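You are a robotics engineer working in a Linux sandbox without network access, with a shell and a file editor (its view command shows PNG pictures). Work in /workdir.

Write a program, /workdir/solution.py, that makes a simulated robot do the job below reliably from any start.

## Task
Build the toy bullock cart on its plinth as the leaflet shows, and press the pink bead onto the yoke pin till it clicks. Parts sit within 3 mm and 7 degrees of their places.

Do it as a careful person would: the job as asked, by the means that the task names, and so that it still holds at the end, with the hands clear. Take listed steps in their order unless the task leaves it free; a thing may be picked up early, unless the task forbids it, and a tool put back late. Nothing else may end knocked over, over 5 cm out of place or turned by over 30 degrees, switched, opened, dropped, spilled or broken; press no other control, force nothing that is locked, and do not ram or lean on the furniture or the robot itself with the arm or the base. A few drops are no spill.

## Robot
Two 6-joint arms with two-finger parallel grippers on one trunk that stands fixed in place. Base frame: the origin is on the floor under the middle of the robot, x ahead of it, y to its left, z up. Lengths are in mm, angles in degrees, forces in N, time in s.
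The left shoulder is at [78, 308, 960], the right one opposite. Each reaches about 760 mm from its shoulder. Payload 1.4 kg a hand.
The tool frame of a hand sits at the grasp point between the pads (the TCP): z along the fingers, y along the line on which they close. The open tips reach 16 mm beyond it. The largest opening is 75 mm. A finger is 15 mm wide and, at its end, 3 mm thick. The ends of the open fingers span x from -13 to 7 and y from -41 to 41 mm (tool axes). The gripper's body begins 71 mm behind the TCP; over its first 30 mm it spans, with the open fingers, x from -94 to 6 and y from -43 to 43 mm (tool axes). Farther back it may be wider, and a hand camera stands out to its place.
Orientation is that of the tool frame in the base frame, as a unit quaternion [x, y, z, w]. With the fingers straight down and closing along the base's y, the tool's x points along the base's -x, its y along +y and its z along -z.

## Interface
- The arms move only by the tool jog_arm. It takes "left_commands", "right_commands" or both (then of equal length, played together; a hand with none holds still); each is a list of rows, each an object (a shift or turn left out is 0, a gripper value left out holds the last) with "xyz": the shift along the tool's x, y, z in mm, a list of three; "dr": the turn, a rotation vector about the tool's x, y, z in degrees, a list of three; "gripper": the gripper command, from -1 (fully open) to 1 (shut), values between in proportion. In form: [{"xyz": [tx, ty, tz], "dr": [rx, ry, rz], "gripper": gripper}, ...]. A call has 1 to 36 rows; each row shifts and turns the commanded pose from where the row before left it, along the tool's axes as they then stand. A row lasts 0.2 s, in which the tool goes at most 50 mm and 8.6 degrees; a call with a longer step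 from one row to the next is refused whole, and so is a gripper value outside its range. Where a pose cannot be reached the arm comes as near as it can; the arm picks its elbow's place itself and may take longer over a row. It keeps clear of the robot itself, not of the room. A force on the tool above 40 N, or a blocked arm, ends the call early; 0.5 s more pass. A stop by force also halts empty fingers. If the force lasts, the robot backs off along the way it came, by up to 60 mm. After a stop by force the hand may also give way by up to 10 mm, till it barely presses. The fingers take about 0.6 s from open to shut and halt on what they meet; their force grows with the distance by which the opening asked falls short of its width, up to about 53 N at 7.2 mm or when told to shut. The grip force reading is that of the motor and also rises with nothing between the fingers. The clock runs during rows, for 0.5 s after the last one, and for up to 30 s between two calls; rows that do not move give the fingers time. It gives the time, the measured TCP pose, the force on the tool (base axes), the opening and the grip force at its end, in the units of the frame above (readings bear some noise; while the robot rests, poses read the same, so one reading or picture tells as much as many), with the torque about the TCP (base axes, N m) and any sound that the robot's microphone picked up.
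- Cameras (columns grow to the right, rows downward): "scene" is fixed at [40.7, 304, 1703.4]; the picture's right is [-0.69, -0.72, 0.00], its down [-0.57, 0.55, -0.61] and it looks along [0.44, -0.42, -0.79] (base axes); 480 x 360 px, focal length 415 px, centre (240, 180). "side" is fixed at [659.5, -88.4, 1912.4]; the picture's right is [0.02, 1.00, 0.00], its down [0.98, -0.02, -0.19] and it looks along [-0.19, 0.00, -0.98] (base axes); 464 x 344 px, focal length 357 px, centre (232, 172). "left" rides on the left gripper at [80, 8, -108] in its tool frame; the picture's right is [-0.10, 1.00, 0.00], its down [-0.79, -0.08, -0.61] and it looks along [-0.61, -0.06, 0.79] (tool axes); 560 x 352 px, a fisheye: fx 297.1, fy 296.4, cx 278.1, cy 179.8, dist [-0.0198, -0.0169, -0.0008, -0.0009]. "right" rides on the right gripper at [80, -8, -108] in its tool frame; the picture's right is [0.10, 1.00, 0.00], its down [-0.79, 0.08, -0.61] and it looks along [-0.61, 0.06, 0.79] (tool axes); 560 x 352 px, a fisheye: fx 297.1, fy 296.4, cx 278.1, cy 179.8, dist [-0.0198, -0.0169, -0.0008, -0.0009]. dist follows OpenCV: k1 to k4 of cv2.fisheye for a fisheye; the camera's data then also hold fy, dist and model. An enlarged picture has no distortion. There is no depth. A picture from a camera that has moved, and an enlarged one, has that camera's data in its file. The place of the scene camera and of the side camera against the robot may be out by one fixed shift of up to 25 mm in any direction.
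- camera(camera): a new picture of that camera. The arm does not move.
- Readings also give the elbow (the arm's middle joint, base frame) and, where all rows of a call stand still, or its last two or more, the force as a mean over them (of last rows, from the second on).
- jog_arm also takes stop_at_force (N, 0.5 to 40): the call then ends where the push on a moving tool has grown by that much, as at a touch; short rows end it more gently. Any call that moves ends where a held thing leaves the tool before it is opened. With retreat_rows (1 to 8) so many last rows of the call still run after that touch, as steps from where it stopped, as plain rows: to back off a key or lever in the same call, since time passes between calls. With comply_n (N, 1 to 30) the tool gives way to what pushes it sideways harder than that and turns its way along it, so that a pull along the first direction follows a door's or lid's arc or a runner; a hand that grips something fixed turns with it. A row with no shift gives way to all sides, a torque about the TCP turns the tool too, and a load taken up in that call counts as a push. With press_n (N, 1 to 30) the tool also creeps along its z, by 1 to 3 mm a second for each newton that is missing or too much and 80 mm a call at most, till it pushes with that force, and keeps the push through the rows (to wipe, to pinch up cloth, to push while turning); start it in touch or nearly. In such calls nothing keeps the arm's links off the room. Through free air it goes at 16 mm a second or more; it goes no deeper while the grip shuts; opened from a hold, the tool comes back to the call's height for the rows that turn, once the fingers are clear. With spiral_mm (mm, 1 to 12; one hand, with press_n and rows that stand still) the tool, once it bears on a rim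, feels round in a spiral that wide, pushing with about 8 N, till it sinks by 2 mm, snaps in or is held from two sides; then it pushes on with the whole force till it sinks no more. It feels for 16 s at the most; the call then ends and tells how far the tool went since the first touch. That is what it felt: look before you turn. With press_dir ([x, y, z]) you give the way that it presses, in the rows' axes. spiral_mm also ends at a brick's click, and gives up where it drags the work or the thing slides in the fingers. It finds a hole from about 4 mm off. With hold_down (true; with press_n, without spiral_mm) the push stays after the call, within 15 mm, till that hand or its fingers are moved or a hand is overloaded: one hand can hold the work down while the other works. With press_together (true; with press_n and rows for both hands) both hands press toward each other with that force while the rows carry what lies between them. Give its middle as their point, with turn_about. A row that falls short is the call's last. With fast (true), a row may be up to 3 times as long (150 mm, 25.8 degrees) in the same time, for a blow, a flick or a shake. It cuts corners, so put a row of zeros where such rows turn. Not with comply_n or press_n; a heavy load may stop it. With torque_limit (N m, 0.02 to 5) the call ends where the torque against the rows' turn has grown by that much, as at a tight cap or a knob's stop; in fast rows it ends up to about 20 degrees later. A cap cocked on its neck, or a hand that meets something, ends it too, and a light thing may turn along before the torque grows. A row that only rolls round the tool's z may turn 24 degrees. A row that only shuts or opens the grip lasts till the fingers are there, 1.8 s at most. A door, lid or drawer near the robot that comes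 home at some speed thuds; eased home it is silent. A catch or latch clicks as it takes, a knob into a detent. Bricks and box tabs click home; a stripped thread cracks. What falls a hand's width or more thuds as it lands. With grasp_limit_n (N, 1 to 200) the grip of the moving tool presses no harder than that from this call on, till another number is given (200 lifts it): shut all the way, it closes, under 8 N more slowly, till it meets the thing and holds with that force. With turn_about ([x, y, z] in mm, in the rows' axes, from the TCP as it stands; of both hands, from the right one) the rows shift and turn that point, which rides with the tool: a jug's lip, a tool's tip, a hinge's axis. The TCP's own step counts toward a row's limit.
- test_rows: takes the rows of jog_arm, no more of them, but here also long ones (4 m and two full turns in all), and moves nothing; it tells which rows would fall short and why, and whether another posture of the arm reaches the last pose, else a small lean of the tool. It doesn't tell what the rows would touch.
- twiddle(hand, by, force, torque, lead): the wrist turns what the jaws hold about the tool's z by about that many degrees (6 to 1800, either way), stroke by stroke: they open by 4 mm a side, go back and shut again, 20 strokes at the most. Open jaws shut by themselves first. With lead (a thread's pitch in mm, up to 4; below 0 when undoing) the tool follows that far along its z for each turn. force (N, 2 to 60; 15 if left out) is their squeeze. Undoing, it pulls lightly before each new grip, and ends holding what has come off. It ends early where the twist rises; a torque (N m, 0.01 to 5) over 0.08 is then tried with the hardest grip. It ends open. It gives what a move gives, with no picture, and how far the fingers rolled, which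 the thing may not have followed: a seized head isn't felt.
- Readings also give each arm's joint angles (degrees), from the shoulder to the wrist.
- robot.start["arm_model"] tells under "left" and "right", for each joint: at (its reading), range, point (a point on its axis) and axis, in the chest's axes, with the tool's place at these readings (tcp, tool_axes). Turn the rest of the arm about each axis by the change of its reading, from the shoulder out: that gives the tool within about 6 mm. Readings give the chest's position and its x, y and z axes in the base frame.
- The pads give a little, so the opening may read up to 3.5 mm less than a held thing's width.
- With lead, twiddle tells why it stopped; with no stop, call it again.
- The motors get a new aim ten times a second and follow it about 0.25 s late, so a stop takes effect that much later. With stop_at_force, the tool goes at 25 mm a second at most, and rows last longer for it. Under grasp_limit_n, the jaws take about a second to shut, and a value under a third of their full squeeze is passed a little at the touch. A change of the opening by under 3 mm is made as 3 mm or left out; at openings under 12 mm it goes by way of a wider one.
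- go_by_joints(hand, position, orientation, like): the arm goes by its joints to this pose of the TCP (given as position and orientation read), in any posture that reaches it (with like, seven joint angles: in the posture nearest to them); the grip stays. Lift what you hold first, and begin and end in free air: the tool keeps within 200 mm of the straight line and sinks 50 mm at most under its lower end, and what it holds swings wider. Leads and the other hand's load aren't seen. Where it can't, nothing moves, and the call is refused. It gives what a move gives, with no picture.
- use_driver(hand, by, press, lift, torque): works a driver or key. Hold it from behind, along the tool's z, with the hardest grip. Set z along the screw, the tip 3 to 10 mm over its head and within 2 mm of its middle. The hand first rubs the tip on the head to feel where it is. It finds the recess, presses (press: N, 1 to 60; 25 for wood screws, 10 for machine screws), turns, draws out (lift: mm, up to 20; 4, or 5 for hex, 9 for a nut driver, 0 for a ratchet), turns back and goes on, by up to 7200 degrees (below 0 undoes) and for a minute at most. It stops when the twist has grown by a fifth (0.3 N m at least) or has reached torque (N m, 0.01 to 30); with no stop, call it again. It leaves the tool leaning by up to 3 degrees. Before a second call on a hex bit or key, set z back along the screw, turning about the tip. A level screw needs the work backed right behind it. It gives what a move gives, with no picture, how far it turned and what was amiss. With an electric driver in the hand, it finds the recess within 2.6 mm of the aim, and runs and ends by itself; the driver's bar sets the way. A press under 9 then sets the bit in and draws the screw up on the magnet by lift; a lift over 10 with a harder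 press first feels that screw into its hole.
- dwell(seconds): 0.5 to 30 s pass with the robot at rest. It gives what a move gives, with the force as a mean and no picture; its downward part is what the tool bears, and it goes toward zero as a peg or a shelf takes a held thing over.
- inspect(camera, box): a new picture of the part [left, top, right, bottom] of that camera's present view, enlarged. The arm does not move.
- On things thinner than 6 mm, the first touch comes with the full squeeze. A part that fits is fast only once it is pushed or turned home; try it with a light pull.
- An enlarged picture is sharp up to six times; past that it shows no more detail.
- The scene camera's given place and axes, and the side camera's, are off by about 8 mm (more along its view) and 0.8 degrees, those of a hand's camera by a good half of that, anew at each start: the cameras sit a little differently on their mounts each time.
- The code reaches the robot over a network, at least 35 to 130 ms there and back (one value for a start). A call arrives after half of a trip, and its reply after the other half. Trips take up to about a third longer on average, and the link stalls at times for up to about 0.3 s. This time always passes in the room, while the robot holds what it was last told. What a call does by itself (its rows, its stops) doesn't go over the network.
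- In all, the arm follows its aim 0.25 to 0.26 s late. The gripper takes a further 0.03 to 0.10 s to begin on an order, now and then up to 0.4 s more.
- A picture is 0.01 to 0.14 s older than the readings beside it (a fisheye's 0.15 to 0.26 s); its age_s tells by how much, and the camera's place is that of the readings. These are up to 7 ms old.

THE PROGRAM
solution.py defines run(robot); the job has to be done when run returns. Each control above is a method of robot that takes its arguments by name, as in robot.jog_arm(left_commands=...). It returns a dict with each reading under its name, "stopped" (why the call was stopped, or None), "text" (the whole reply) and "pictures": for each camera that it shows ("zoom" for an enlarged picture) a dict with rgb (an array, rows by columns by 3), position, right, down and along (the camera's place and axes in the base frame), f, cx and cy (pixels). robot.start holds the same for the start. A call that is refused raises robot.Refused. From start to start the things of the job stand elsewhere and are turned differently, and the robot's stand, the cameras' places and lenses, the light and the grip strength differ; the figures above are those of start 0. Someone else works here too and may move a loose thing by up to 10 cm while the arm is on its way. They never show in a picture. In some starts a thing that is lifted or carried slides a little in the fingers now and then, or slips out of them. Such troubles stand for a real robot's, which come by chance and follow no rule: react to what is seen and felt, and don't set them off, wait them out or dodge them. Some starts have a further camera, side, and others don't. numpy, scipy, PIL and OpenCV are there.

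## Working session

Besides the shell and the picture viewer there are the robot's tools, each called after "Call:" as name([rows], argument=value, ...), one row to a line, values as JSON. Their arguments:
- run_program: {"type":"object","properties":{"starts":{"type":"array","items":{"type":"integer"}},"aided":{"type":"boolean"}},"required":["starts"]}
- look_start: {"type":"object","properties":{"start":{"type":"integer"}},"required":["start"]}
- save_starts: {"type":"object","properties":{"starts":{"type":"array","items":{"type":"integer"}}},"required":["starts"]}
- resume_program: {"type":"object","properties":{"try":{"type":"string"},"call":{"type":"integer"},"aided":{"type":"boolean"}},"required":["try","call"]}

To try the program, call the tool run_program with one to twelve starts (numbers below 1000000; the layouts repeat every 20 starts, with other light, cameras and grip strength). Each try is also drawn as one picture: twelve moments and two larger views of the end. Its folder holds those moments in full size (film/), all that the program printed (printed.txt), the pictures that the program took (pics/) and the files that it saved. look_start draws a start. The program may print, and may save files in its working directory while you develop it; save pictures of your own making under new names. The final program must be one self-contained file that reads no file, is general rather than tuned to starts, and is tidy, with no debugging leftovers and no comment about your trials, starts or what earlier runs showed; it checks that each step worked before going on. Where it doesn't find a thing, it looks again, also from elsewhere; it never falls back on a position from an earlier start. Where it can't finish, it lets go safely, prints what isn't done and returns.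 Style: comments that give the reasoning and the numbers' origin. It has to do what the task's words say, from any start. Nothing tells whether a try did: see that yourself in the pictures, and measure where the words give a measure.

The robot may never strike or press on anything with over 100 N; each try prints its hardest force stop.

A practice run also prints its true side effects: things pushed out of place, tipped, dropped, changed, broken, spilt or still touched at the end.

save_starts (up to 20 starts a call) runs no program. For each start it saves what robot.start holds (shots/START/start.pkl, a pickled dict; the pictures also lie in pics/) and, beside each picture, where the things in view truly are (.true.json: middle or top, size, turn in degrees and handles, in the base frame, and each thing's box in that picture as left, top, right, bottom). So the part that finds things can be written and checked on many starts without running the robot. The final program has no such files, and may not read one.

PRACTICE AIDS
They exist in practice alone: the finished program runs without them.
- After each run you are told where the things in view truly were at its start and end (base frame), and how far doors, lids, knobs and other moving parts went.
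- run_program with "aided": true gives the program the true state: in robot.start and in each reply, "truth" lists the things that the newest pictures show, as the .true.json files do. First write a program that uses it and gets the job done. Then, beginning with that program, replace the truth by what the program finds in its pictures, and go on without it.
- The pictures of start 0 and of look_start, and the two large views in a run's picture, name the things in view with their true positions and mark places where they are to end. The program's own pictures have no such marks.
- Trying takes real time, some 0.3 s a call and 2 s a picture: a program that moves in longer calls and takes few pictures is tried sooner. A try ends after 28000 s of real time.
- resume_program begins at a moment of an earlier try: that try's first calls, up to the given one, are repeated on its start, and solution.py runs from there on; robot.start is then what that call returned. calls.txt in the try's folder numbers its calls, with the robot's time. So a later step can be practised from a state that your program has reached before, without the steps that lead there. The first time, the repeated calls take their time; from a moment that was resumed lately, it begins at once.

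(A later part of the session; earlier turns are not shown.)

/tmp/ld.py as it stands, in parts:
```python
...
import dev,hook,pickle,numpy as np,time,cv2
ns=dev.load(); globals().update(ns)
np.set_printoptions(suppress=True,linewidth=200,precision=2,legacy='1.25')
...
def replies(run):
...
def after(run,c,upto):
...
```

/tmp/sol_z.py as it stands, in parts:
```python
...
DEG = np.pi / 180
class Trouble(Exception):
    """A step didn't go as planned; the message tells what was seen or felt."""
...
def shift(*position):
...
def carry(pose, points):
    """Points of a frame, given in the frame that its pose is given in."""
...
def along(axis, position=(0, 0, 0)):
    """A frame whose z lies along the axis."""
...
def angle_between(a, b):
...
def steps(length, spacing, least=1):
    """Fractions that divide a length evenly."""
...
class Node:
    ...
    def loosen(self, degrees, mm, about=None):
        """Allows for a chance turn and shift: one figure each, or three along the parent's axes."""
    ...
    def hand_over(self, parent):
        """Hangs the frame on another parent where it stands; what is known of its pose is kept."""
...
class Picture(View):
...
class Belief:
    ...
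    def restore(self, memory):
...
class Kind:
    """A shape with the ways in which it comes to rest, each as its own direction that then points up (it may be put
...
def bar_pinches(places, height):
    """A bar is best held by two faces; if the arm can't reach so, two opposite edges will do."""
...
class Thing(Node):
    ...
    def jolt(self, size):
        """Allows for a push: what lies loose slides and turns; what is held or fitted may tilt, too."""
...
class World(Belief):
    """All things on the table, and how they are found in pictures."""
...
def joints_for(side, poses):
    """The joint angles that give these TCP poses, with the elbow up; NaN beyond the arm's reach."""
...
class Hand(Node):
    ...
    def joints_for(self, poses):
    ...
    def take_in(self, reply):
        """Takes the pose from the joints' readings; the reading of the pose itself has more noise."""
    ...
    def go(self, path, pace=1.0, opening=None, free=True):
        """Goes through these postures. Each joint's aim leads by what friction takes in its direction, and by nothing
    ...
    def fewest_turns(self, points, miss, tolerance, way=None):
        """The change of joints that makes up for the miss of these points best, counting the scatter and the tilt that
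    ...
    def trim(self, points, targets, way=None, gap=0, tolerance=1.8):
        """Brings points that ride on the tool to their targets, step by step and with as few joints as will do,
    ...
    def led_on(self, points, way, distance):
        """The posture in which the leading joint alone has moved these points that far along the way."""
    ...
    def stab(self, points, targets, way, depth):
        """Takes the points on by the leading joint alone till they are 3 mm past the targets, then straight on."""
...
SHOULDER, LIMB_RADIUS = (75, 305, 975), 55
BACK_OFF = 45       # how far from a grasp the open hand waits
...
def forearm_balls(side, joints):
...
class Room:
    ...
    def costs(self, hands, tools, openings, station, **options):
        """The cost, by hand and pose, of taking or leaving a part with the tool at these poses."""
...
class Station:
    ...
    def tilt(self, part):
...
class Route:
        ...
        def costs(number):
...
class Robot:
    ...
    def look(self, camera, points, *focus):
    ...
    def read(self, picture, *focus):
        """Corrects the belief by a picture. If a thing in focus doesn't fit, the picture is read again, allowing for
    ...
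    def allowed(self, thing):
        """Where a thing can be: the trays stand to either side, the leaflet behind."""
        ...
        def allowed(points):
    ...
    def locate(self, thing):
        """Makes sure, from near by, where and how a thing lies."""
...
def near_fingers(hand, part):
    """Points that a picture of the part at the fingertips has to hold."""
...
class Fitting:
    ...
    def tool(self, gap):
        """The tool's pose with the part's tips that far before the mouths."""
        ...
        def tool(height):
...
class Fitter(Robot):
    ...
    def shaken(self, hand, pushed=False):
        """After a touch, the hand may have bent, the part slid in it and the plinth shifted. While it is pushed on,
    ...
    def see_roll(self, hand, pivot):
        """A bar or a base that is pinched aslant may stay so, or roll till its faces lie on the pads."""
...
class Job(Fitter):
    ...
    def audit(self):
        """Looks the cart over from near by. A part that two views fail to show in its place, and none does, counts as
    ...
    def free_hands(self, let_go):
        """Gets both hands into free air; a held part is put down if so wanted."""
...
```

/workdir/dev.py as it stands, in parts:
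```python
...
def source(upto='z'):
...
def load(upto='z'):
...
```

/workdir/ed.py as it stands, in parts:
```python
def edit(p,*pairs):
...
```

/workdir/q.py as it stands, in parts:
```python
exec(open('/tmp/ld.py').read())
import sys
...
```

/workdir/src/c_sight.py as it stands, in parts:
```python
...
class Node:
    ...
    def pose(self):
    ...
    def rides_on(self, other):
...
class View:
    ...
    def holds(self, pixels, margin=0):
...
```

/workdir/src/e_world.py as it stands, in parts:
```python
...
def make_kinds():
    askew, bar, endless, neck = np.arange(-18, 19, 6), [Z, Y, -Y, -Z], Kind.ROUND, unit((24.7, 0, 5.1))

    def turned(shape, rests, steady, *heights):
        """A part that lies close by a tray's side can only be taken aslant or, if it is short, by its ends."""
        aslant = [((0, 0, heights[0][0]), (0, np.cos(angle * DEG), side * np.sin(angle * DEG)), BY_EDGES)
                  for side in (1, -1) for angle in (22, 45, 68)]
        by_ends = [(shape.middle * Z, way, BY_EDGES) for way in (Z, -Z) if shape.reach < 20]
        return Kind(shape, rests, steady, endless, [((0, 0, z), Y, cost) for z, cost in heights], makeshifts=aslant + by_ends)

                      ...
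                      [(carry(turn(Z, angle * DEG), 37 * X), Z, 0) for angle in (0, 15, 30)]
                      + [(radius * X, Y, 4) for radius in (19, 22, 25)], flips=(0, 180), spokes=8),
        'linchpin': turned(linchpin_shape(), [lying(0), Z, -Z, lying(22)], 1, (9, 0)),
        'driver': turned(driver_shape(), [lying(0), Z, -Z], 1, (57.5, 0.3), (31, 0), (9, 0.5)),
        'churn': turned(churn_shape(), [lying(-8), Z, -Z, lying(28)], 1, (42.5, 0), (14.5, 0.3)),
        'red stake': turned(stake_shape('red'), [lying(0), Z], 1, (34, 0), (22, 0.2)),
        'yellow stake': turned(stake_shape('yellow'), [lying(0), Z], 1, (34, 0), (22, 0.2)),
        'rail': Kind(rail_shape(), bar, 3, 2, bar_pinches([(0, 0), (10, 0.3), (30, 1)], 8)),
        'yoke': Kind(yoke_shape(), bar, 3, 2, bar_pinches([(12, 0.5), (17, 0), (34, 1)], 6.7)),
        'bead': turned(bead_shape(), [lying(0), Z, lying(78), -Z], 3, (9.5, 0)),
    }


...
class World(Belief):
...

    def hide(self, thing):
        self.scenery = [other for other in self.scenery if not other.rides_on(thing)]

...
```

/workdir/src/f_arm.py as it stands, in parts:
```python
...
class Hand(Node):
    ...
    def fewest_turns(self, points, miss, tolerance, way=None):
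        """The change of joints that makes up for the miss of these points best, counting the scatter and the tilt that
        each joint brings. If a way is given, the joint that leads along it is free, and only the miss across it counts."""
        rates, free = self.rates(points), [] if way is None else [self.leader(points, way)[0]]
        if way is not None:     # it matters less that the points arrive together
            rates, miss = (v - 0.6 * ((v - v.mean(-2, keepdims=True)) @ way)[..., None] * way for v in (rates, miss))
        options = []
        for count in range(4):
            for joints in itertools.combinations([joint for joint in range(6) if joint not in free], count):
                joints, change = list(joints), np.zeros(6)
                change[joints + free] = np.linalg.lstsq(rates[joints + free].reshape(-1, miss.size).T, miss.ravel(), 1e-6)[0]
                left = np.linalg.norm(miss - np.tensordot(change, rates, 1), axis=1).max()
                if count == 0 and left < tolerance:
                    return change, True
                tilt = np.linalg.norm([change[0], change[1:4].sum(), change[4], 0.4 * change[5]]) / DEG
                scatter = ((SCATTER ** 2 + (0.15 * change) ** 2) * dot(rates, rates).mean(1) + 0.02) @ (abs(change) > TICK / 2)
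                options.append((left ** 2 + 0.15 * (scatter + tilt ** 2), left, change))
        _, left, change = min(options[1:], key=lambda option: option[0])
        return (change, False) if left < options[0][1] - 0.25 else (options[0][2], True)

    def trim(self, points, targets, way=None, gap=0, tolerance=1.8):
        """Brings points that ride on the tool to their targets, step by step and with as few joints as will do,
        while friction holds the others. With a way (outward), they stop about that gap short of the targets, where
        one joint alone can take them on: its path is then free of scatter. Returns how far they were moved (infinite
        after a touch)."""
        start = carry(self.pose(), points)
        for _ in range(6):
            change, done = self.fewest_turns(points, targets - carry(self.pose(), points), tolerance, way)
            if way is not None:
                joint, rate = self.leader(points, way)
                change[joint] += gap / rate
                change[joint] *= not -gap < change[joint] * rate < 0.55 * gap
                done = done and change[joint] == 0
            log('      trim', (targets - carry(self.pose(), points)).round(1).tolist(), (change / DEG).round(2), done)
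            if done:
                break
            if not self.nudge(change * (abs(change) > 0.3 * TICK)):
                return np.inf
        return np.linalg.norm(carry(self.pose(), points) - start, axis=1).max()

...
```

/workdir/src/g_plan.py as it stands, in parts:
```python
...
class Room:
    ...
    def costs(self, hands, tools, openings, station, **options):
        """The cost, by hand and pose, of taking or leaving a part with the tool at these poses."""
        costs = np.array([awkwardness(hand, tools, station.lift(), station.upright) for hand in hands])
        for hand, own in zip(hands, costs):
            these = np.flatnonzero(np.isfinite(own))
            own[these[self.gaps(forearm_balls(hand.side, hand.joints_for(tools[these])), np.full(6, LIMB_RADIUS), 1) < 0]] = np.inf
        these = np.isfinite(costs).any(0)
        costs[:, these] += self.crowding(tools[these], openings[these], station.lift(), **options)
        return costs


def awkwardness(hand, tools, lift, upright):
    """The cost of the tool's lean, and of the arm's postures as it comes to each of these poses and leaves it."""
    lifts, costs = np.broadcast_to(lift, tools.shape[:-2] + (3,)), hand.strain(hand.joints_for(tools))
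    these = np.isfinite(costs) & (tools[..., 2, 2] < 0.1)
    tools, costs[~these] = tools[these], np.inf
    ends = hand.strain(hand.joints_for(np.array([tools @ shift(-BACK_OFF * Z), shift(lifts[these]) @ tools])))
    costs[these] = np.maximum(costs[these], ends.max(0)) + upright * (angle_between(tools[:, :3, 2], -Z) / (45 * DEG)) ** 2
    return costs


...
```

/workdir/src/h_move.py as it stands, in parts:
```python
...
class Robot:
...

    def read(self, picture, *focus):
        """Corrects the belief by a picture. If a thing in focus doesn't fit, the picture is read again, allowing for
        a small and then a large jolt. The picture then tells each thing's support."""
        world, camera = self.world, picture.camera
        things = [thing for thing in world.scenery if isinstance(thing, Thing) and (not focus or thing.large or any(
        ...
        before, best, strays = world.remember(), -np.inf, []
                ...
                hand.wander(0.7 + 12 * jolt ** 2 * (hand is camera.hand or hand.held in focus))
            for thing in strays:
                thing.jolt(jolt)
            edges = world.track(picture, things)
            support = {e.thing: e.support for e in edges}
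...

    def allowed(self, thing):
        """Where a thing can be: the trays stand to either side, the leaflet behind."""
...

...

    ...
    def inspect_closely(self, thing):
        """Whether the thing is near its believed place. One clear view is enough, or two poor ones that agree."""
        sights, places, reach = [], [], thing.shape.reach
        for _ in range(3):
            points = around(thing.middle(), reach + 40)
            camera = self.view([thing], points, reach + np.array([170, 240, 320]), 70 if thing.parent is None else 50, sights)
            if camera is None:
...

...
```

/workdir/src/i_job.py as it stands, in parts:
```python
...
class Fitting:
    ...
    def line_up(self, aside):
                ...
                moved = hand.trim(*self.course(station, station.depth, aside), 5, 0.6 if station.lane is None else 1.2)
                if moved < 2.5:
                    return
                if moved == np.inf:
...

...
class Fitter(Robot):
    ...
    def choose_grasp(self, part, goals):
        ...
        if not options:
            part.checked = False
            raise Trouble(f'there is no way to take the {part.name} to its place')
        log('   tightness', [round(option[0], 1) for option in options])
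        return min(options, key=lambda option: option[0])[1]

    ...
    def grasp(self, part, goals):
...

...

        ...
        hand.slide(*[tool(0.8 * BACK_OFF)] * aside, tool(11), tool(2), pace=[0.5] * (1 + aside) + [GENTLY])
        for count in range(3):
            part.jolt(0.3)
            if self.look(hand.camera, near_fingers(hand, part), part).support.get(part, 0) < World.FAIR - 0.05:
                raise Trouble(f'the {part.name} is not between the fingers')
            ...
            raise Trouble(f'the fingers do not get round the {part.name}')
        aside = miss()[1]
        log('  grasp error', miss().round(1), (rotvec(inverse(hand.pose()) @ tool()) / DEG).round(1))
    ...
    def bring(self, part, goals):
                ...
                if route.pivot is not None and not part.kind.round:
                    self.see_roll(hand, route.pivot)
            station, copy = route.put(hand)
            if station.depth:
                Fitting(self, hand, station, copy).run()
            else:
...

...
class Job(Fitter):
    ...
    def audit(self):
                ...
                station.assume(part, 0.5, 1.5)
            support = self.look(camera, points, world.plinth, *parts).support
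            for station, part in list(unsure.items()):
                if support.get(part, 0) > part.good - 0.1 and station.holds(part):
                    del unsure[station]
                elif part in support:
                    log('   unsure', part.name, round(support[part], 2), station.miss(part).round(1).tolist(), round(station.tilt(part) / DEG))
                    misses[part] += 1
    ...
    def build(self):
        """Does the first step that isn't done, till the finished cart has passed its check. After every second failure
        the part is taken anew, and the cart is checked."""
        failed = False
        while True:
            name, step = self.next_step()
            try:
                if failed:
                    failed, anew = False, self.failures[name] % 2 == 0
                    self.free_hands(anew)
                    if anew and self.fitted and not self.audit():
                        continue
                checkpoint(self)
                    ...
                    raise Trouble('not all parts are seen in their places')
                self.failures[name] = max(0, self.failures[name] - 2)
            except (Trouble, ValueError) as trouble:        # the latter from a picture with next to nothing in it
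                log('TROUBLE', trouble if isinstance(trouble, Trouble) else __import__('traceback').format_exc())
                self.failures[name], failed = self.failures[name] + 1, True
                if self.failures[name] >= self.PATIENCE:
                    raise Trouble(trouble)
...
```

View /workdir/v/t.png

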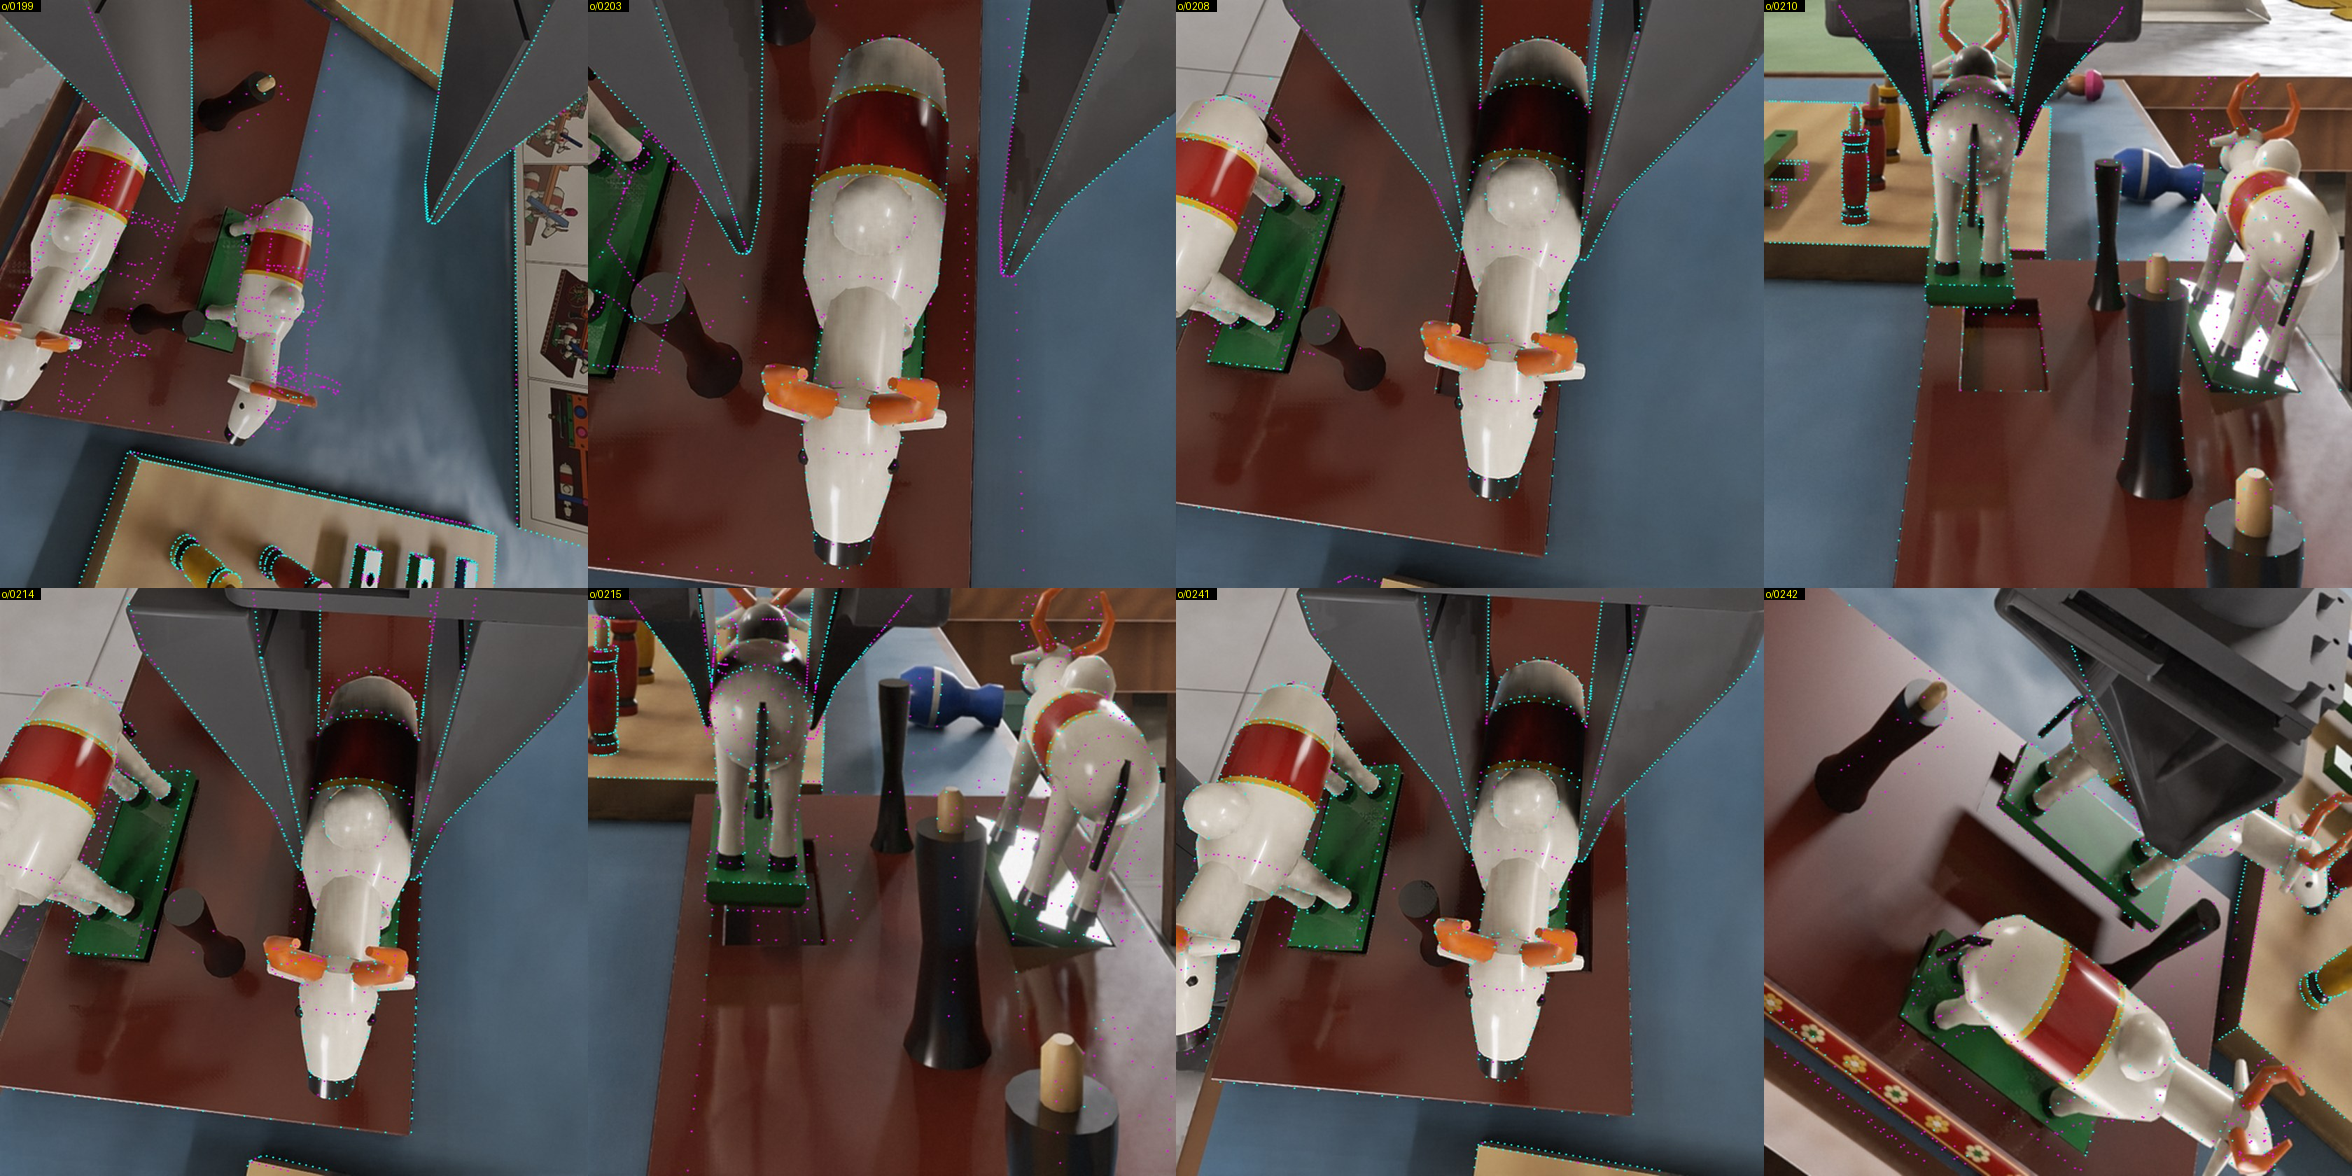

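```bash
cd /workdir; cat dry.py dryall.sh; ls /tmp/dry* runs/dry* 2>/dev/null | head -30; cat ed.py
```

```text
"""kinematic dry run: plans every step of a layout and teleports the parts"""
import sys,time; sys.path.insert(0,'/workdir')
import dev,numpy as np
NS=dev.load(); globals().update(NS); np.set_printoptions(suppress=True,linewidth=200,precision=2,legacy='1.25')
LL=dev.pk('/workdir/layouts'); OUT=[]
NS['log']=lambda *w: OUT.append(' '.join(map(str,w))) if w[0]=='plinth to' else None
KINDS=make_kinds(); NS['make_kinds']=lambda:KINDS
class Stub:
    class Refused(Exception): pass
    def __init__(s,start): s.start=dev.pk('/workdir/shots/%d/start'%start)
class Dry(Job):
    noise=1
    def __init__(s,start):
        super().__init__(Stub(start)); W=s.world; L=LL[start]; s.rng=np.random.default_rng(start); s.moves=0; s.fails=[]; s.total=0
        lo=L['tb'][1]; W.table.shape=Shape([box('table',(lo[0],lo[0]+900),(lo[1],lo[1]+1185),(-1,0))],50,100)
        for k,t in enumerate([W.table,W.leaflet,W.left_tray,W.right_tray,W.plinth]+W.parts):
            pose=L[k][1] if k in L else shift(600,-400,756)
            if t in W.racked: pass
            else: t.parent=None; t.local=pose
            W.scenery.append(t)
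    def locate(s,t): pass
    def survey(s): pass
    def bring(s,part,goals):
        text=''; t0=time.time()
        try:
            for _ in range(5):
                route,hand,width,grasp=s.choose_grasp(part,goals); text+='' if route.spare==14 else ' s%d'%route.spare; tool=part.pose()@grasp; s.moves+=1
                text+=' %s%.0f(%.0f)'%(hand.name[0].upper(),route.cost,angle_between(tool[:3,2],-Z)/DEG); s.total+=route.cost*(_==0)
                hand.stand(hand.joints_for(tool),width-1.3); part.grips.append((hand,grasp))
                err=turn(Y,s.rng.normal()*1.5*DEG*s.noise)@shift(s.rng.normal(size=3)*(1.2,0,1.2)*s.noise)
                part.parent,part.local,hand.held=hand,err@inverse(grasp),part
                try: station,copy=route.put(hand)
                finally: hand.held=None
                tool=station.pose()@copy@inverse(part.local); q=hand.joints_for(tool)
                text+='>%s(%.0f e%.0f)'%('' if goals and station in goals else 'via[%.0f %.0f %.1f]'%(*station.pose()[:2,3],station.pose()[2,2]),angle_between(tool[:3,2],-Z)/DEG,q[2]/DEG)
                part.must_click=part.must_click and station not in (goals or []); part.parent=station.base; part.local=station.local@copy; hand.stand(s.PARKED*(hand.side,1,1,1,1,1),75)
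                if part.name=='bead' and station in (goals or []):
                    part.must_click=True; route,hand,width,grasp=s.choose_grasp(part,[station]); part.must_click=False; tool=part.pose()@grasp; hand.stand(hand.joints_for(tool),14)
                    way=unit(0.35*tool[:3,2]-Z); T=link_poses(hand.side,hand.joints+1e-4*np.eye(7,6))[-1]@shift(inverse(grasp)[:3,3]); rates=(T[:6,:3,3]-T[6,:3,3])/1e-4
                    for F in range(10,36):
                        lead=F*(rates@way)/STIFFNESS; lead+=BAND*np.clip(3*lead/BAND,-1,1)
                        if np.linalg.norm(rotvec(inverse(T[6])@link_poses(hand.side,hand.joints+lead)[-1]))>19.7*DEG: break
                    text+=' PRESS lean %.0f e%.0f max %d N'%(angle_between(tool[:3,2],-Z)/DEG,hand.joints[2]/DEG,F-1)
                if goals is None or station in goals: return station
            raise Trouble('no nearer')
        except Trouble as e:
            text+=' FAIL '+str(e)[:40]; s.fails.append(part.name)
            if goals: part.parent=goals[0].base; part.local=goals[0].local; return goals[0]
            s.world.hide(part)
        finally: OUT.append('%s%s:%s'%(part.name.replace(' stake',''),'*'*(goals is None),text))
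    def run(s):
        while True:
            name,step=s.next_step()
            if name=='check': return
            step()
if __name__=='__main__':
    for start in map(int,sys.argv[1:]):
        del OUT[:]; t=time.time(); job=Dry(start); job.run()
        print('==',start,'moves',job.moves,'total %.0f'%job.total,'fails',job.fails,'%.0f s'%(time.time()-t)); print('  ',' | '.join(OUT),flush=True)
export OMP_NUM_THREADS=1 OPENBLAS_NUM_THREADS=1; cd /workdir
echo "$@" | tr ' ' '\n' | xargs -P2 -I{} sh -c 'python dry.py {} > /tmp/dry_{}.txt 2>&1'
for s in "$@"; do cat /tmp/dry_$s.txt; done
/tmp/dry.txt
/tmp/dry_0.txt
/tmp/dry_1.txt
/tmp/dry_10.txt
/tmp/dry_11.txt
/tmp/dry_12.txt
/tmp/dry_13.txt
/tmp/dry_14.txt
/tmp/dry_15.txt
/tmp/dry_16.txt
/tmp/dry_17.txt
/tmp/dry_18.txt
/tmp/dry_19.txt
/tmp/dry_2.txt
/tmp/dry_3.txt
/tmp/dry_4.txt
/tmp/dry_5.txt
/tmp/dry_6.txt
/tmp/dry_7.txt
/tmp/dry_8.txt
/tmp/dry_9.txt
def edit(p,*pairs):
    p=p if '/' in p or p.endswith('.py') else [f for f in __import__('glob').glob('/workdir/src/%s*.py'%p)][0]
    s=open(p).read()
    for pair in pairs:
        if len(pair)==3:
            a,z,b=pair; assert s.count(a)==1,(p,a,s.count(a)); i=s.index(a); j=s.index(z,i+1) if z else len(s); s=s[:i]+b+s[j:]
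        else:
            a,b=pair; assert s.count(a)==1,(p,a,s.count(a)); s=s.replace(a,b)
    open(p,'w').write(s)
```

```bash
cd /workdir; mkdir -p old_dry; cp /tmp/dry_*.txt old_dry/; for s in $(seq 0 19); do echo -n "$s "; tail -1 /tmp/dry_$s.txt | tr '|' '\n' | grep -E "plinth to|bullock|yoke|rail" | sed 's/^ *//; s/\[ *-\?0\. *-\?0\. */[/; s/ of [0-9]*//' | tr '\n' '|' | cut -c1-420; echo; done; ls -la /tmp/dry_1*.txt | head -5
```

```text
0 plinth to [415. -95. 740.] [-85.] cost 131 stay 394 |bullock: R7(61)>(61 e134) |bullock: R3(41)>(39 e118) |rail: R3(6)>(5 e73) |rail: R10(13)>(13 e64) |yoke: s8 R15(23)>(22 e69) |

1 plinth to [414. -60. 740.] [-85.] cost 131 stay 357 |bullock: R0(15)>(17 e84) |bullock: R9(44)>via[406 -520 1.0](45 e119) R0(6)>(7 e91) |rail: R3(6)>(5 e65) |rail: R10(13)>(14 e70) |yoke: R14(28)>(29 e93) |

2 plinth to [352.   0. 740.] [-90.] cost 81 stay 262 |bullock: R0(6)>(6 e88) |bullock: R1(25)>(23 e130) |rail: R4(6)>(5 e55) |rail: R5(30)>(29 e78) |yoke: R13(13)>(13 e88) |

3 plinth to [436. -81. 740.] [-75.] cost 91 stay 264 |bullock: R0(5)>(5 e74) |bullock: R3(30)>(30 e94) |rail: R3(6)>(8 e73) |rail: R5(18)>(20 e62) |yoke: R13(13)>(15 e75) |

4 plinth to [435. -37. 740.] [-75.] cost 150 stay 343 |bullock: R21(38)>via[553 -407 1.0](56 e48) R0(18)>(18 e68) |bullock: R26(37)>via[464 -539 0.0](33 e69) R13(15)>via[547 -413 1.0](75 e105) R0(18)>(20 e98) |rail: R5(18)>(16 e66) |rail: R10(13)>(13 e61) |yoke: R14(28)>(28 e81) |

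5 plinth to [454. -29. 740.] [-89.] cost 149 stay 488 |bullock: R0(6)>(8 e63) |bullock: R8(25)>via[533 -393 1.0](24 e94) R0(6)>(7 e75) |rail: R6(30)>(30 e70) |rail: R14(22)>(20 e52) |yoke: R15(28)>(27 e69) |

6 plinth to [402. -80. 740.] [-90.] cost 166 stay 295 |bullock: R2(16)>(16 e77) |bullock: s9 R20(43)>via[447 -454 0.0](38 e127) R22(12)>via[534 -449 0.0](13 e85) R13(48)>via[503 -447 1.0](40 e81) R0(6)>(5 e111) |rail: R4(6)>(4 e69) |rail: R10(13)>(13 e73) |yoke: R14(28)>(27 e96) |

7 plinth to [385.   9. 740.] [106.] cost 63 stay 268 |bullock: R0(6)>(5 e76) |bullock: R1(23)>(23 e84) |rail: R3(6)>(7 e97) |rail: R3(6)>(8 e82) |yoke: R13(22)>(21 e74) |

8 plinth to [442.  -4. 740.] [-20.] cost 123 stay 247 |bullock: R0(16)>(15 e71) |bullock: R27(49)>via[404 203 0.0](49 e66) L16(30)>via[530 144 1.0](60 e135) L0(18)>(18 e56) |rail: R4(6)>(4 e72) |rail: R4(6)>(2 e87) |yoke: R7(30)>(33 e63) |

9 plinth to [390.  31. 740.] [-20.] cost 73 stay 134 |bullock*: R4(2)>(1 e86) |bullock: R19(48)>via[464 -320 1.0](43 e81) R4(6)>(6 e56) |bullock: R0(7)>(5 e68) |rail: R3(6)>(5 e88) |rail: R3(6)>(5 e71) |yoke: R6(30)>(29 e72) |

10 plinth to [364.  58. 740.] [95.] cost 86 stay 281 |bullock: R17(38)>via[447 -423 1.0](78 e133) R0(16)>(16 e69) |bullock: R1(22)>(24 e74) |rail: R5(18)>(17 e96) |rail: R5(30)>(30 e93) |yoke: R13(22)>(21 e57) |

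11 plinth to [425. -75. 740.] [-50.] cost 67 stay 206 |bullock: R0(6)>(5 e88) |bullock: R1(30)>(31 e74) |rail: R3(6)>(6 e87) |rail: R4(6)>(4 e71) |yoke: R7(30)>(28 e97) |

12 plinth to [302.  15. 740.] [-90.] cost 82 stay 123 |bullock: R0(14)>(17 e117) |bullock: R26(25)>via[474 -450 0.0](24 e87) R13(15)>via[570 54 1.0](75 e71) L1(23)>(24 e118) |rail: R3(6)>(7 e67) |rail: R5(18)>(19 e72) |yoke: R6(30)>(31 e130) |

13 plinth to [487.   5. 740.] [-34.] cost 98 stay 256 |bullock: R2(16)>(16 e55) |bullock: R1(30)>(29 e66) |rail: R4(18)>(17 e65) |rail: R10(13)>(14 e65) |yoke: R14(32)>(35 e69) |

14 plinth to [402.   4. 740.] [-90.] cost 123 stay 360 |bullock: R0(12)>(7 e80) |bullock: R1(28)>(30 e104) |rail: R5(30)>(30 e77) |rail: R12(22)>(21 e61) |yoke: R14(28)>(28 e79) |

15 plinth to [489.  66. 740.] [-36.] cost 147 stay 304 |bullock: R0(16)>(16 e58) |bullock: R3(32)>(32 e54) |rail: R10(13)>(15 e61) |rail: R13(23)>(23 e61) |yoke: R16(36)>(36 e56) |

16 plinth to [387.   3. 740.] [-20.] cost 75 stay 171 |bullock: R7(13)>(75 e131) |bullock: R2(20)>(53 e135) |rail: R3(6)>(7 e82) |rail: R3(6)>(5 e97) |yoke: R6(30)>(32 e83) |

17 plinth to [392.  19. 740.] [-20.] cost 75 stay 157 |bullock: R0(7)>(3 e69) |bullock: R34(54)>via[466 -403 0.0](48 e137) R14(48)>via[467 -353 1.0](45 e99) R0(16)>(17 e71) |rail: R3(6)>(8 e75) |rail: R3(6)>(7 e91) |yoke: R6(30)>(33 e81) |

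18 plinth to [401.  58. 740.] [-89.] cost 176 stay 298 |bullock: R0(6)>(9 e83) |bullock: R2(41)>(44 e97) |rail: R5(30)>(28 e57) |rail: R15(28)>(28 e56) |yoke: R15(28)>(27 e58) |

19 plinth to [486. -15. 740.] [-34.] cost 201 stay 361 |bullock: R8(19)>via[437 -507 1.0](19 e86) R0(16)>(16 e75) |bullock: R40(45)>via[456 -380 0.0](44 e126) R15(39)>via[547 -343 1.0](78 e123) R1(23)>(22 e55) |rail: R4(6)>(6 e68) |rail: R10(13)>(14 e66) |yoke: R15(28)>(26 e47) |

-rw-r--r-- 1 agent agent 760 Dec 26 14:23 /tmp/dry_1.txt
-rw-r--r-- 1 agent agent 653 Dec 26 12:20 /tmp/dry_10.txt
-rw-r--r-- 1 agent agent 635 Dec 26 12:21 /tmp/dry_11.txt
-rw-r--r-- 1 agent agent 701 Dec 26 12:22 /tmp/dry_12.txt
-rw-r--r-- 1 agent agent 601 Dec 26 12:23 /tmp/dry_13.txt
```

```bash
cd /workdir; cat > /tmp/e.py <<'E'
import sys; sys.path.insert(0,'/workdir')
from ed import edit
edit('g',
("""        for hand, own in zip(hands, costs):
            these = np.flatnonzero(np.isfinite(own))
            own[these[self.gaps(forearm_balls(hand.side, hand.joints_for(tools[these])), np.full(6, LIMB_RADIUS), 1) < 0]] = np.inf
""","""        for hand, own in zip(hands, costs):
            these = np.flatnonzero(np.isfinite(own))
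            balls = np.hstack([forearm_balls(hand.side, hand.joints_for(tools[these] @ shift(-back * Z))) for back in (0, BACK_OFF)])
            gaps = self.gaps(balls[:, :9], np.full(9, LIMB_RADIUS), 25)
            own[these] += np.where(gaps > 3, 10 * (1 - gaps / 25) ** 2, np.inf)
"""),
("""    \"\"\"The cost of the tool's lean, and of the arm's postures as it comes to each of these poses and leaves it.\"\"\"
""","""    \"\"\"The cost of the tool's lean, and of the arm's postures as it comes to each of these poses and leaves it.
    Beyond 55 degrees of lean, one finger lies over the part, and the arm's sag makes it drag there.\"\"\"
"""),
("""    costs[these] = np.maximum(costs[these], ends.max(0)) + upright * (angle_between(tools[:, :3, 2], -Z) / (45 * DEG)) ** 2
""","""    lean = angle_between(tools[:, :3, 2], -Z) / DEG
    costs[these] = np.maximum(costs[these], ends.max(0)) + upright * (lean / 45) ** 2 + (np.maximum(lean - 55, 0) / 6) ** 2
"""))
edit('e',
("np.arange(-18, 19, 6), [Z, Y, -Y, -Z], Kind.ROUND","np.arange(-18, 19, 6), [Z, Y, -Y], Kind.ROUND"),
("bar_pinches([(12, 0.5), (17, 0), (34, 1)], 6.7)","bar_pinches([(0, 0.5), (15, 0), (42, 1)], 6.7)"),
("""    def hide(self, thing):
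""","""    def doubt_all(self):
        \"\"\"A failure may come from a wrong belief, so the next pictures get more weight against all that could mislead.\"\"\"
        for hand in self.hands:
            self.spread[hand.slots, hand.slots] += np.diag(np.r_[hand.LASTING / 2, hand.WANDERING / 2] ** 2)
        for thing in self.leaflet, self.left_tray, self.right_tray, self.plinth:
            thing.jolt(1.5)

    def hide(self, thing):
"""))
edit('h',
("""            for thing in strays:
                thing.jolt(jolt)
""","""            for thing in things:        # in the end, what rides on a stray may be what misleads
                if thing in strays or (jolt == 3 and any(thing.rides_on(stray) for stray in strays)):
                    thing.jolt(jolt)
"""),
("""        sights, places, reach = [], [], thing.shape.reach
        for _ in range(3):
""","""        sights, places, reach = [], [], thing.shape.reach
        thing.jolt(1 if thing.large else 4)
        for _ in range(3):
"""))
edit('f',
("""        start = carry(self.pose(), points)
        for _ in range(6):
            change, done = self.fewest_turns(points, targets - carry(self.pose(), points), tolerance, way)
""","""        start, misses = carry(self.pose(), points), [np.inf] * 2
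        for _ in range(6):
            miss = targets - carry(self.pose(), points)
            misses.append(np.linalg.norm(miss, axis=1).max())
            if way is None and misses[-1] > max(3, 0.7 * misses[-3]):       # two steps have brought it no nearer
                return np.inf
            change, done = self.fewest_turns(points, miss, tolerance, way)
"""))
edit('i',
("""                if moved < 2.5:
""","""                if moved < 2.5 + 1.5 * count:
"""),
("""        for count in range(3):
            part.jolt(0.3)
""","        aside = miss()[1]","""        for count in range(4):
            part.jolt(0.3)
            seen = self.look(hand.camera, near_fingers(hand, part), part).support.get(part, 0)
            if seen < World.FAIR - 0.05 or np.linalg.norm(miss()) > 17:        # to follow it then would only drag it on
                raise Trouble(f'the {part.name} is not between the fingers')
            moved = hand.trim(np.zeros((1, 3)), tool()[None, :3, 3])
            if np.linalg.norm(miss()) < 3.5 + 0.3 * count:
                if moved < 6 or moved == np.inf or count >= 2:
                    break
            elif count < 3:     # a fingertip stands on something: it is lifted, lined up and set down anew
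                tips, way = np.array([12 * Z]), -hand.pose()[:3, 2]
                hand.go([hand.led_on(tips, way, 6)], 0.2, free=False)
                hand.trim(tips, carry(tool(3), tips), way, 6, 1)
                hand.stab(tips, carry(tool(3), tips), way, 3)
        else:
            raise Trouble(f'the fingers do not get round the {part.name}')
"""),
("""        for _ in range(5):
            if part.parent in self.hands:
                hand, route""","""        for _ in range(6):
            if part.parent in self.hands:
                hand, route"""),
("""                    self.see_roll(hand, route.pivot)
""","""                    self.see_roll(hand, route.pivot)
                    if goals is not None and route.goals is not goals:      # only now can the rest of the way be planned
                        continue
"""),
("""            support = self.look(camera, points, world.plinth, *parts).support
""","""            support = self.look(camera, points, world.plinth, *parts).support
            if support.get(world.plinth, 1) < World.FAIR:
                world.plinth.checked = False
                self.locate(world.plinth)
                continue
"""),
("""            part.checked = False
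            del self.fitted[station]
""","""            part.checked = False
            part.jolt(4)
            del self.fitted[station]
"""),
("""        \"\"\"Does the first step that isn't done, till the finished cart has passed its check. After every second failure
        the part is taken anew, and the cart is checked.\"\"\"
""","""        \"\"\"Does the first step that isn't done, till the finished cart has passed its check. After a failure the cart
        is checked, too, and every second time the part is taken anew.\"\"\"
"""),
("""                    failed, anew = False, self.failures[name] % 2 == 0
                    self.free_hands(anew)
                    if anew and self.fitted and not self.audit():
""","""                    failed = False
                    self.world.doubt_all()
                    self.free_hands(self.failures[name] % 2 == 0)
                    if self.fitted and not self.audit():
"""),
("""                self.failures[name] = max(0, self.failures[name] - 2)
""","""                self.failures[name] = max(0, self.failures[name] - 2)
                for station, part in self.fitted.items():
                    if not station.holds(part):
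                        raise Trouble(f'the {part.name} seems to have left its place')
"""))
E
python /tmp/e.py; grep -n "def rides_on" -A4 src/c_sight.py; cat x4.py
```

```text
21:    def rides_on(self, other):
22-        return self is other or (self.parent is not None and self.parent.rides_on(other))
23-
24-    def motion(self):
25-        """How each number of the state turns and shifts this frame (about the base frame's origin)."""


def experiment(job):
    import os, json, sys
    start = os.getcwd().split('start')[-1]
    plan = json.load(open('/workdir/plan.json'))
    plan = plan.get(start, plan.get('all', {}))
    if 'only' in plan:
        if not job.plinth_ready:
            try:
                job.place_plinth()
            except Trouble as trouble:
                log('TROUBLE', trouble); job.free_hands(False); job.place_plinth()
        steps = {name: stations for name, stations in leaflet_steps(job.world)}
        old = dict(job.steps)
        job.steps = [(name, old.get(name, steps[name])[:count]) for name, count in plan['only']]
    job.PATIENCE = plan.get('patience', 4)
    while True:
        try:
            job.build()
            return job.stand_clear()
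        except Trouble:
            name = job.next_step()[0]
            log('TROUBLE', 'giving up on', name)
            if name in ('plinth', 'bed', 'check') or not plan.get('skip'):
                raise
            job.steps = [step for step in job.steps if step[0] != name]
            job.free_hands(True)


def run(robot):
    import sys; sys.path.insert(0,'/workdir'); import hook
    hook.main(globals(),robot)
```

```bash
cd /workdir; sed -i 's/bar_pinches(\[(0, 0.5), (15, 0), (42, 1)\], 6.7)/bar_pinches([(0, 0.5), (13, 0), (42, 1)], 6.7)/' src/e_world.py; sed -n '/^def source/,/^def pk/p' dev.py | head -30; cat > /tmp/a.py <<'E'
import os
exec(open('/tmp/ld.py').read().replace("ns=dev.load()","new=dev.source(); os.rename('/workdir/src','/workdir/src_new'); os.rename('/workdir/src_032','/workdir/src')\ntry: ns=dev.load()\nfinally: os.rename('/workdir/src','/workdir/src_032'); os.rename('/workdir/src_new','/workdir/src')\n").replace("\n; globals","\nglobals"))
run='032_start46'
rs=replies(run)
job=after(run,146,176)
import re,textwrap
src=new[new.index('    def read(self, picture'):new.index('    def allowed(self')]
exec(textwrap.dedent(src),ns); type(job).read=ns['read']
hand=job.hands[1]; part=hand.held; W=job.world
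st,first=list(job.fitted.items())[0]
part.loosen(1,0.3)
for i in range(176,198):
    n,k,r=rs[i]
    if n=='jog_arm':
        for h in job.hands: h.take_in(r)
        if i in(191,195): job.shaken(hand)
        if i==194: part.hand_over(W.plinth); hand.held=None
    elif n=='inspect':
        cam=job.hands[k['camera']=='right'].camera
        p=job.read(Picture(r['pictures']['zoom'],cam),part,W.plinth)
        print(i,k['camera'],p.jolt,'plinth %.2f held %.2f first %.2f'%(p.support[W.plinth],p.support[part],p.support.get(first,-1)),W.plinth.pose()[:3,3],'first tilt %.1f'%(st.tilt(first)/DEG),st.miss(first)[0],st.holds(first),job.steps[0][1][0 if st is job.steps[0][1][1] else 1].miss(part)[0])
E
python /tmp/a.py; ls
```

```text
def source(upto='z'):
    return ''.join(NUM.sub(r'\1',open(f).read()) for f in sorted(glob.glob('/workdir/src/*.py')) if os.path.basename(f)[0]<=upto)
def load(upto='z'):
    open('/tmp/sol_%s.py'%upto,'w').write(source(upto))
    ns={}; exec(compile(source(upto),'/tmp/sol_%s.py'%upto,'exec'),ns); return ns
def pk(f): return pickle.load(open(f if f.endswith('.pkl') else f+'.pkl','rb'))
  end 
176 right 1 plinth 0.56 held 0.78 first 0.52 [406.08 -86.47 740.13] first tilt 0.6 [ 2.7  -2.04  3.35] False [-3.96  3.58 19.93]
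178 left 3 plinth 0.56 held 0.69 first 0.30 [407.64 -86.19 740.13] first tilt 0.7 [ 2.74 -2.11  3.48] False [-4.47 -2.83 28.98]
183 right 1 plinth 0.61 held 0.76 first 0.18 [407.73 -86.17 740.13] first tilt 0.7 [ 2.75 -2.1   3.47] False [-1.45  3.92 21.41]
184 left 0 plinth 0.54 held 0.67 first 0.25 [408.23 -86.17 740.12] first tilt 0.7 [ 2.76 -2.14  3.53] False [-1.86  4.72 20.  ]
186 left 0 plinth 0.67 held 0.67 first 0.20 [408.23 -86.25 740.11] first tilt 0.7 [ 2.79 -2.19  3.62] False [-2.11  4.99 19.8 ]
189 right 0 plinth 0.70 held 0.75 first 0.21 [408.19 -86.19 740.12] first tilt 0.7 [ 2.82 -2.24  3.73] False [-1.62  1.94  7.87]
190 left 0 plinth 0.66 held 0.59 first 0.21 [408.18 -86.21 740.12] first tilt 0.8 [ 2.84 -2.28  3.8 ] False [-1.57  2.03  8.51]
192 right 0 plinth 0.78 held 0.78 first 0.24 [409.1  -86.13 740.12] first tilt 0.4 [ 0.17 -0.23 -0.25] True [-0.02 -0.26  1.54]
193 left 0 plinth 0.73 held 0.59 first 0.18 [408.71 -86.21 740.13] first tilt 0.4 [-0.11 -0.22 -0.55] True [ 0.13 -0.24  2.02]
196 right 0 plinth 0.69 held 0.76 first 0.18 [408.44 -86.13 740.13] first tilt 0.4 [-0.09 -0.28 -0.09] True [ 0.76 -0.39  1.82]
197 left 0 plinth 0.76 held 0.68 first 0.17 [408.5  -86.22 740.13] first tilt 0.5 [-0.27 -0.26 -0.2 ] True [ 0.45 -0.27  1.29]
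__pycache__
an1.py
an2.py
an3.py
build.py
cal.pkl
dev.py
dry.py
dryall.sh
ed.py
fake.py
fit.py
hook.py
kin0.py
layouts.pkl
old_dry
pics
plan.json
q.py
raw.py
rect.py
retrack.py
rp.py
runs
sess.py
shots
solution.py
src
src_023
src_025
src_027
src_028
src_031
src_032
st.py
start0
t_plan.py
t_survey.py
tile.py
v
wh.py
x1.py
x2.py
x3.py
x4.py
x5.py
x6.py
x7.py
```

```bash
cd /workdir; grep -n "look " -B3 -A6 hook.py | head -50; grep "look" runs/032_start59/log.txt | grep -oE "(bullo|wheel|linch|drive|churn|stake|rail|bed|yoke) 0\.[012][0-9]" | sort | cut -d' ' -f1 | uniq -c;  grep "look" runs/032_start59/log.txt | grep -E "(bullo|wheel|linch|drive|churn|stake|rail|bed|yoke) 0\.[012][0-9]" | awk -F'[][ ]' '$2>230' | sed 's/ \+/ /g' | cut -c1-110 | head -40
```

```text
      6 bullo
      1 churn
      1 drive
      2 linch
      2 stake
      1 wheel
[792 1334/2275] look left j0 bed 0.69 wheel 0.40 stake 0.23 stake 0.69
[797 1346/2301] look left j0 bed 0.66 wheel 0.22 stake 0.69 churn 0.38
[800 1349/2312] look left j0 bed 0.67 stake 0.23 stake 0.68
[949 1626/2979] look right j0 bed 0.77 rail 0.85 churn 0.27
[1150 1962/3803] look left j0 plint 0.81 bullo 0.29 drive 0.04 linch 0.69
```

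```bash
cd /workdir; cat > /tmp/e.py <<'E'
import sys; sys.path.insert(0,'/workdir')
from ed import edit
edit('h',
("""        \"\"\"Corrects the belief by a picture. If a thing in focus doesn't fit, the picture is read again, allowing for
        a small and then a large jolt. The picture then tells each thing's support.\"\"\"
""","""        \"\"\"Corrects the belief by a picture. If a thing in focus doesn't fit, the picture is read again, allowing for
        a small and then a large jolt. A part near it that fits badly is then set loose, too: knocked askew, it would drag
        its base along. The picture then tells each thing's support.\"\"\"
"""),
("""            for thing in things:        # in the end, what rides on a stray may be what misleads
                if thing in strays or (jolt == 3 and any(thing.rides_on(stray) for stray in strays)):
                    thing.jolt(jolt)
""","""            for thing in strays:
                thing.jolt(jolt if thing in focus else 3)
"""),
("""            strays += [thing for thing in focus if support.get(thing, 1) < thing.good - 0.05 * (jolt > 0) and thing not in strays]
""","""            strays += [thing for thing in world.parts + list(focus) if thing not in strays
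                       and support.get(thing, 1) < thing.good - 0.05 * (jolt > 0)]
"""),
("""        world.restore(after)
        return picture
""","""        world.restore(after)
        for thing, support in picture.support.items():
            self.unseen[thing] = (self.unseen[thing] + 1) * (support < 0.33)
        return picture
"""),
("""      # places that looked right from afar, and weren't
""","""      # places that looked right from afar, and weren't
        self.unseen = collections.Counter()     # in how many pictures on end a thing has failed to show
"""))
edit('i',
("""                    if not station.holds(part):
                        raise""","""                    if not station.holds(part) or self.unseen[part] > 2:
                        raise"""),
("""        firm = {part.name""","""        self.unseen.clear()
        firm = {part.name"""))
E
python /tmp/e.py; sed -i 's/strays += \[thing for thing in world.parts + list(focus) if thing not in strays$/strays += [thing for thing in dict.fromkeys([*focus, *world.parts]) if thing not in strays/' src/h_move.py; sed -i 's/^hand=job.hands\[1\]; part/job.unseen=collections.Counter(); hand=job.hands[1]; part/' /tmp/a.py; python /tmp/a.py
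```

```text
  end 
176 right 1 plinth 0.56 held 0.78 first 0.82 [407.15 -86.45 740.13] first tilt 12.7 [1.04 5.61 1.67] False [-4.07  2.21 21.05]
178 left 3 plinth 0.54 held 0.57 first 0.47 [410.48 -77.   740.13] first tilt 13.9 [0.86 4.64 2.92] False [ 6.04 -5.69 22.8 ]
183 right 1 plinth 0.70 held 0.77 first 0.75 [408.22 -80.41 740.13] first tilt 13.7 [1.   4.25 3.98] False [-1.2   7.66 14.35]
184 left 1 plinth 0.60 held 0.59 first 0.51 [407.55 -82.27 740.13] first tilt 14.5 [0.85 1.66 2.8 ] False [-0.58  3.52 15.78]
186 left 0 plinth 0.51 held 0.64 first 0.66 [406.73 -82.8  740.11] first tilt 15.6 [3.72 0.43 0.96] False [ 0.88  3.27 15.48]
189 right 0 plinth 0.19 held 0.67 first 0.78 [409.1  -85.47 740.1 ] first tilt 15.4 [3.88 0.51 1.06] False [2.75 1.48 4.93]
190 left 1 plinth 0.52 held 0.59 first 0.67 [409.29 -84.62 740.09] first tilt 15.6 [4.05 0.64 1.17] False [3.62 1.53 5.12]
192 right 1 plinth 0.68 held 0.74 first 0.79 [407.45 -86.24 740.09] first tilt 14.6 [0.89 4.72 1.71] False [ 0.22  2.91 -3.22]
193 left 1 plinth 0.55 held 0.59 first 0.69 [407.74 -86.11 740.08] first tilt 16.5 [0.31 1.16 1.87] False [ 1.37  0.08 -1.52]
196 right 0 plinth 0.71 held 0.83 first 0.16 [407.78 -85.52 740.08] first tilt 0.4 [-0.14 -0.25 -0.24] True [-0.42 -0.34 -0.67]
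197 left 1 plinth 0.56 held 0.64 first 0.17 [407.82 -85.69 740.07] first tilt 1.7 [-1.27 -1.3  -5.02] False [-0.74 -0.65 -1.22]
```

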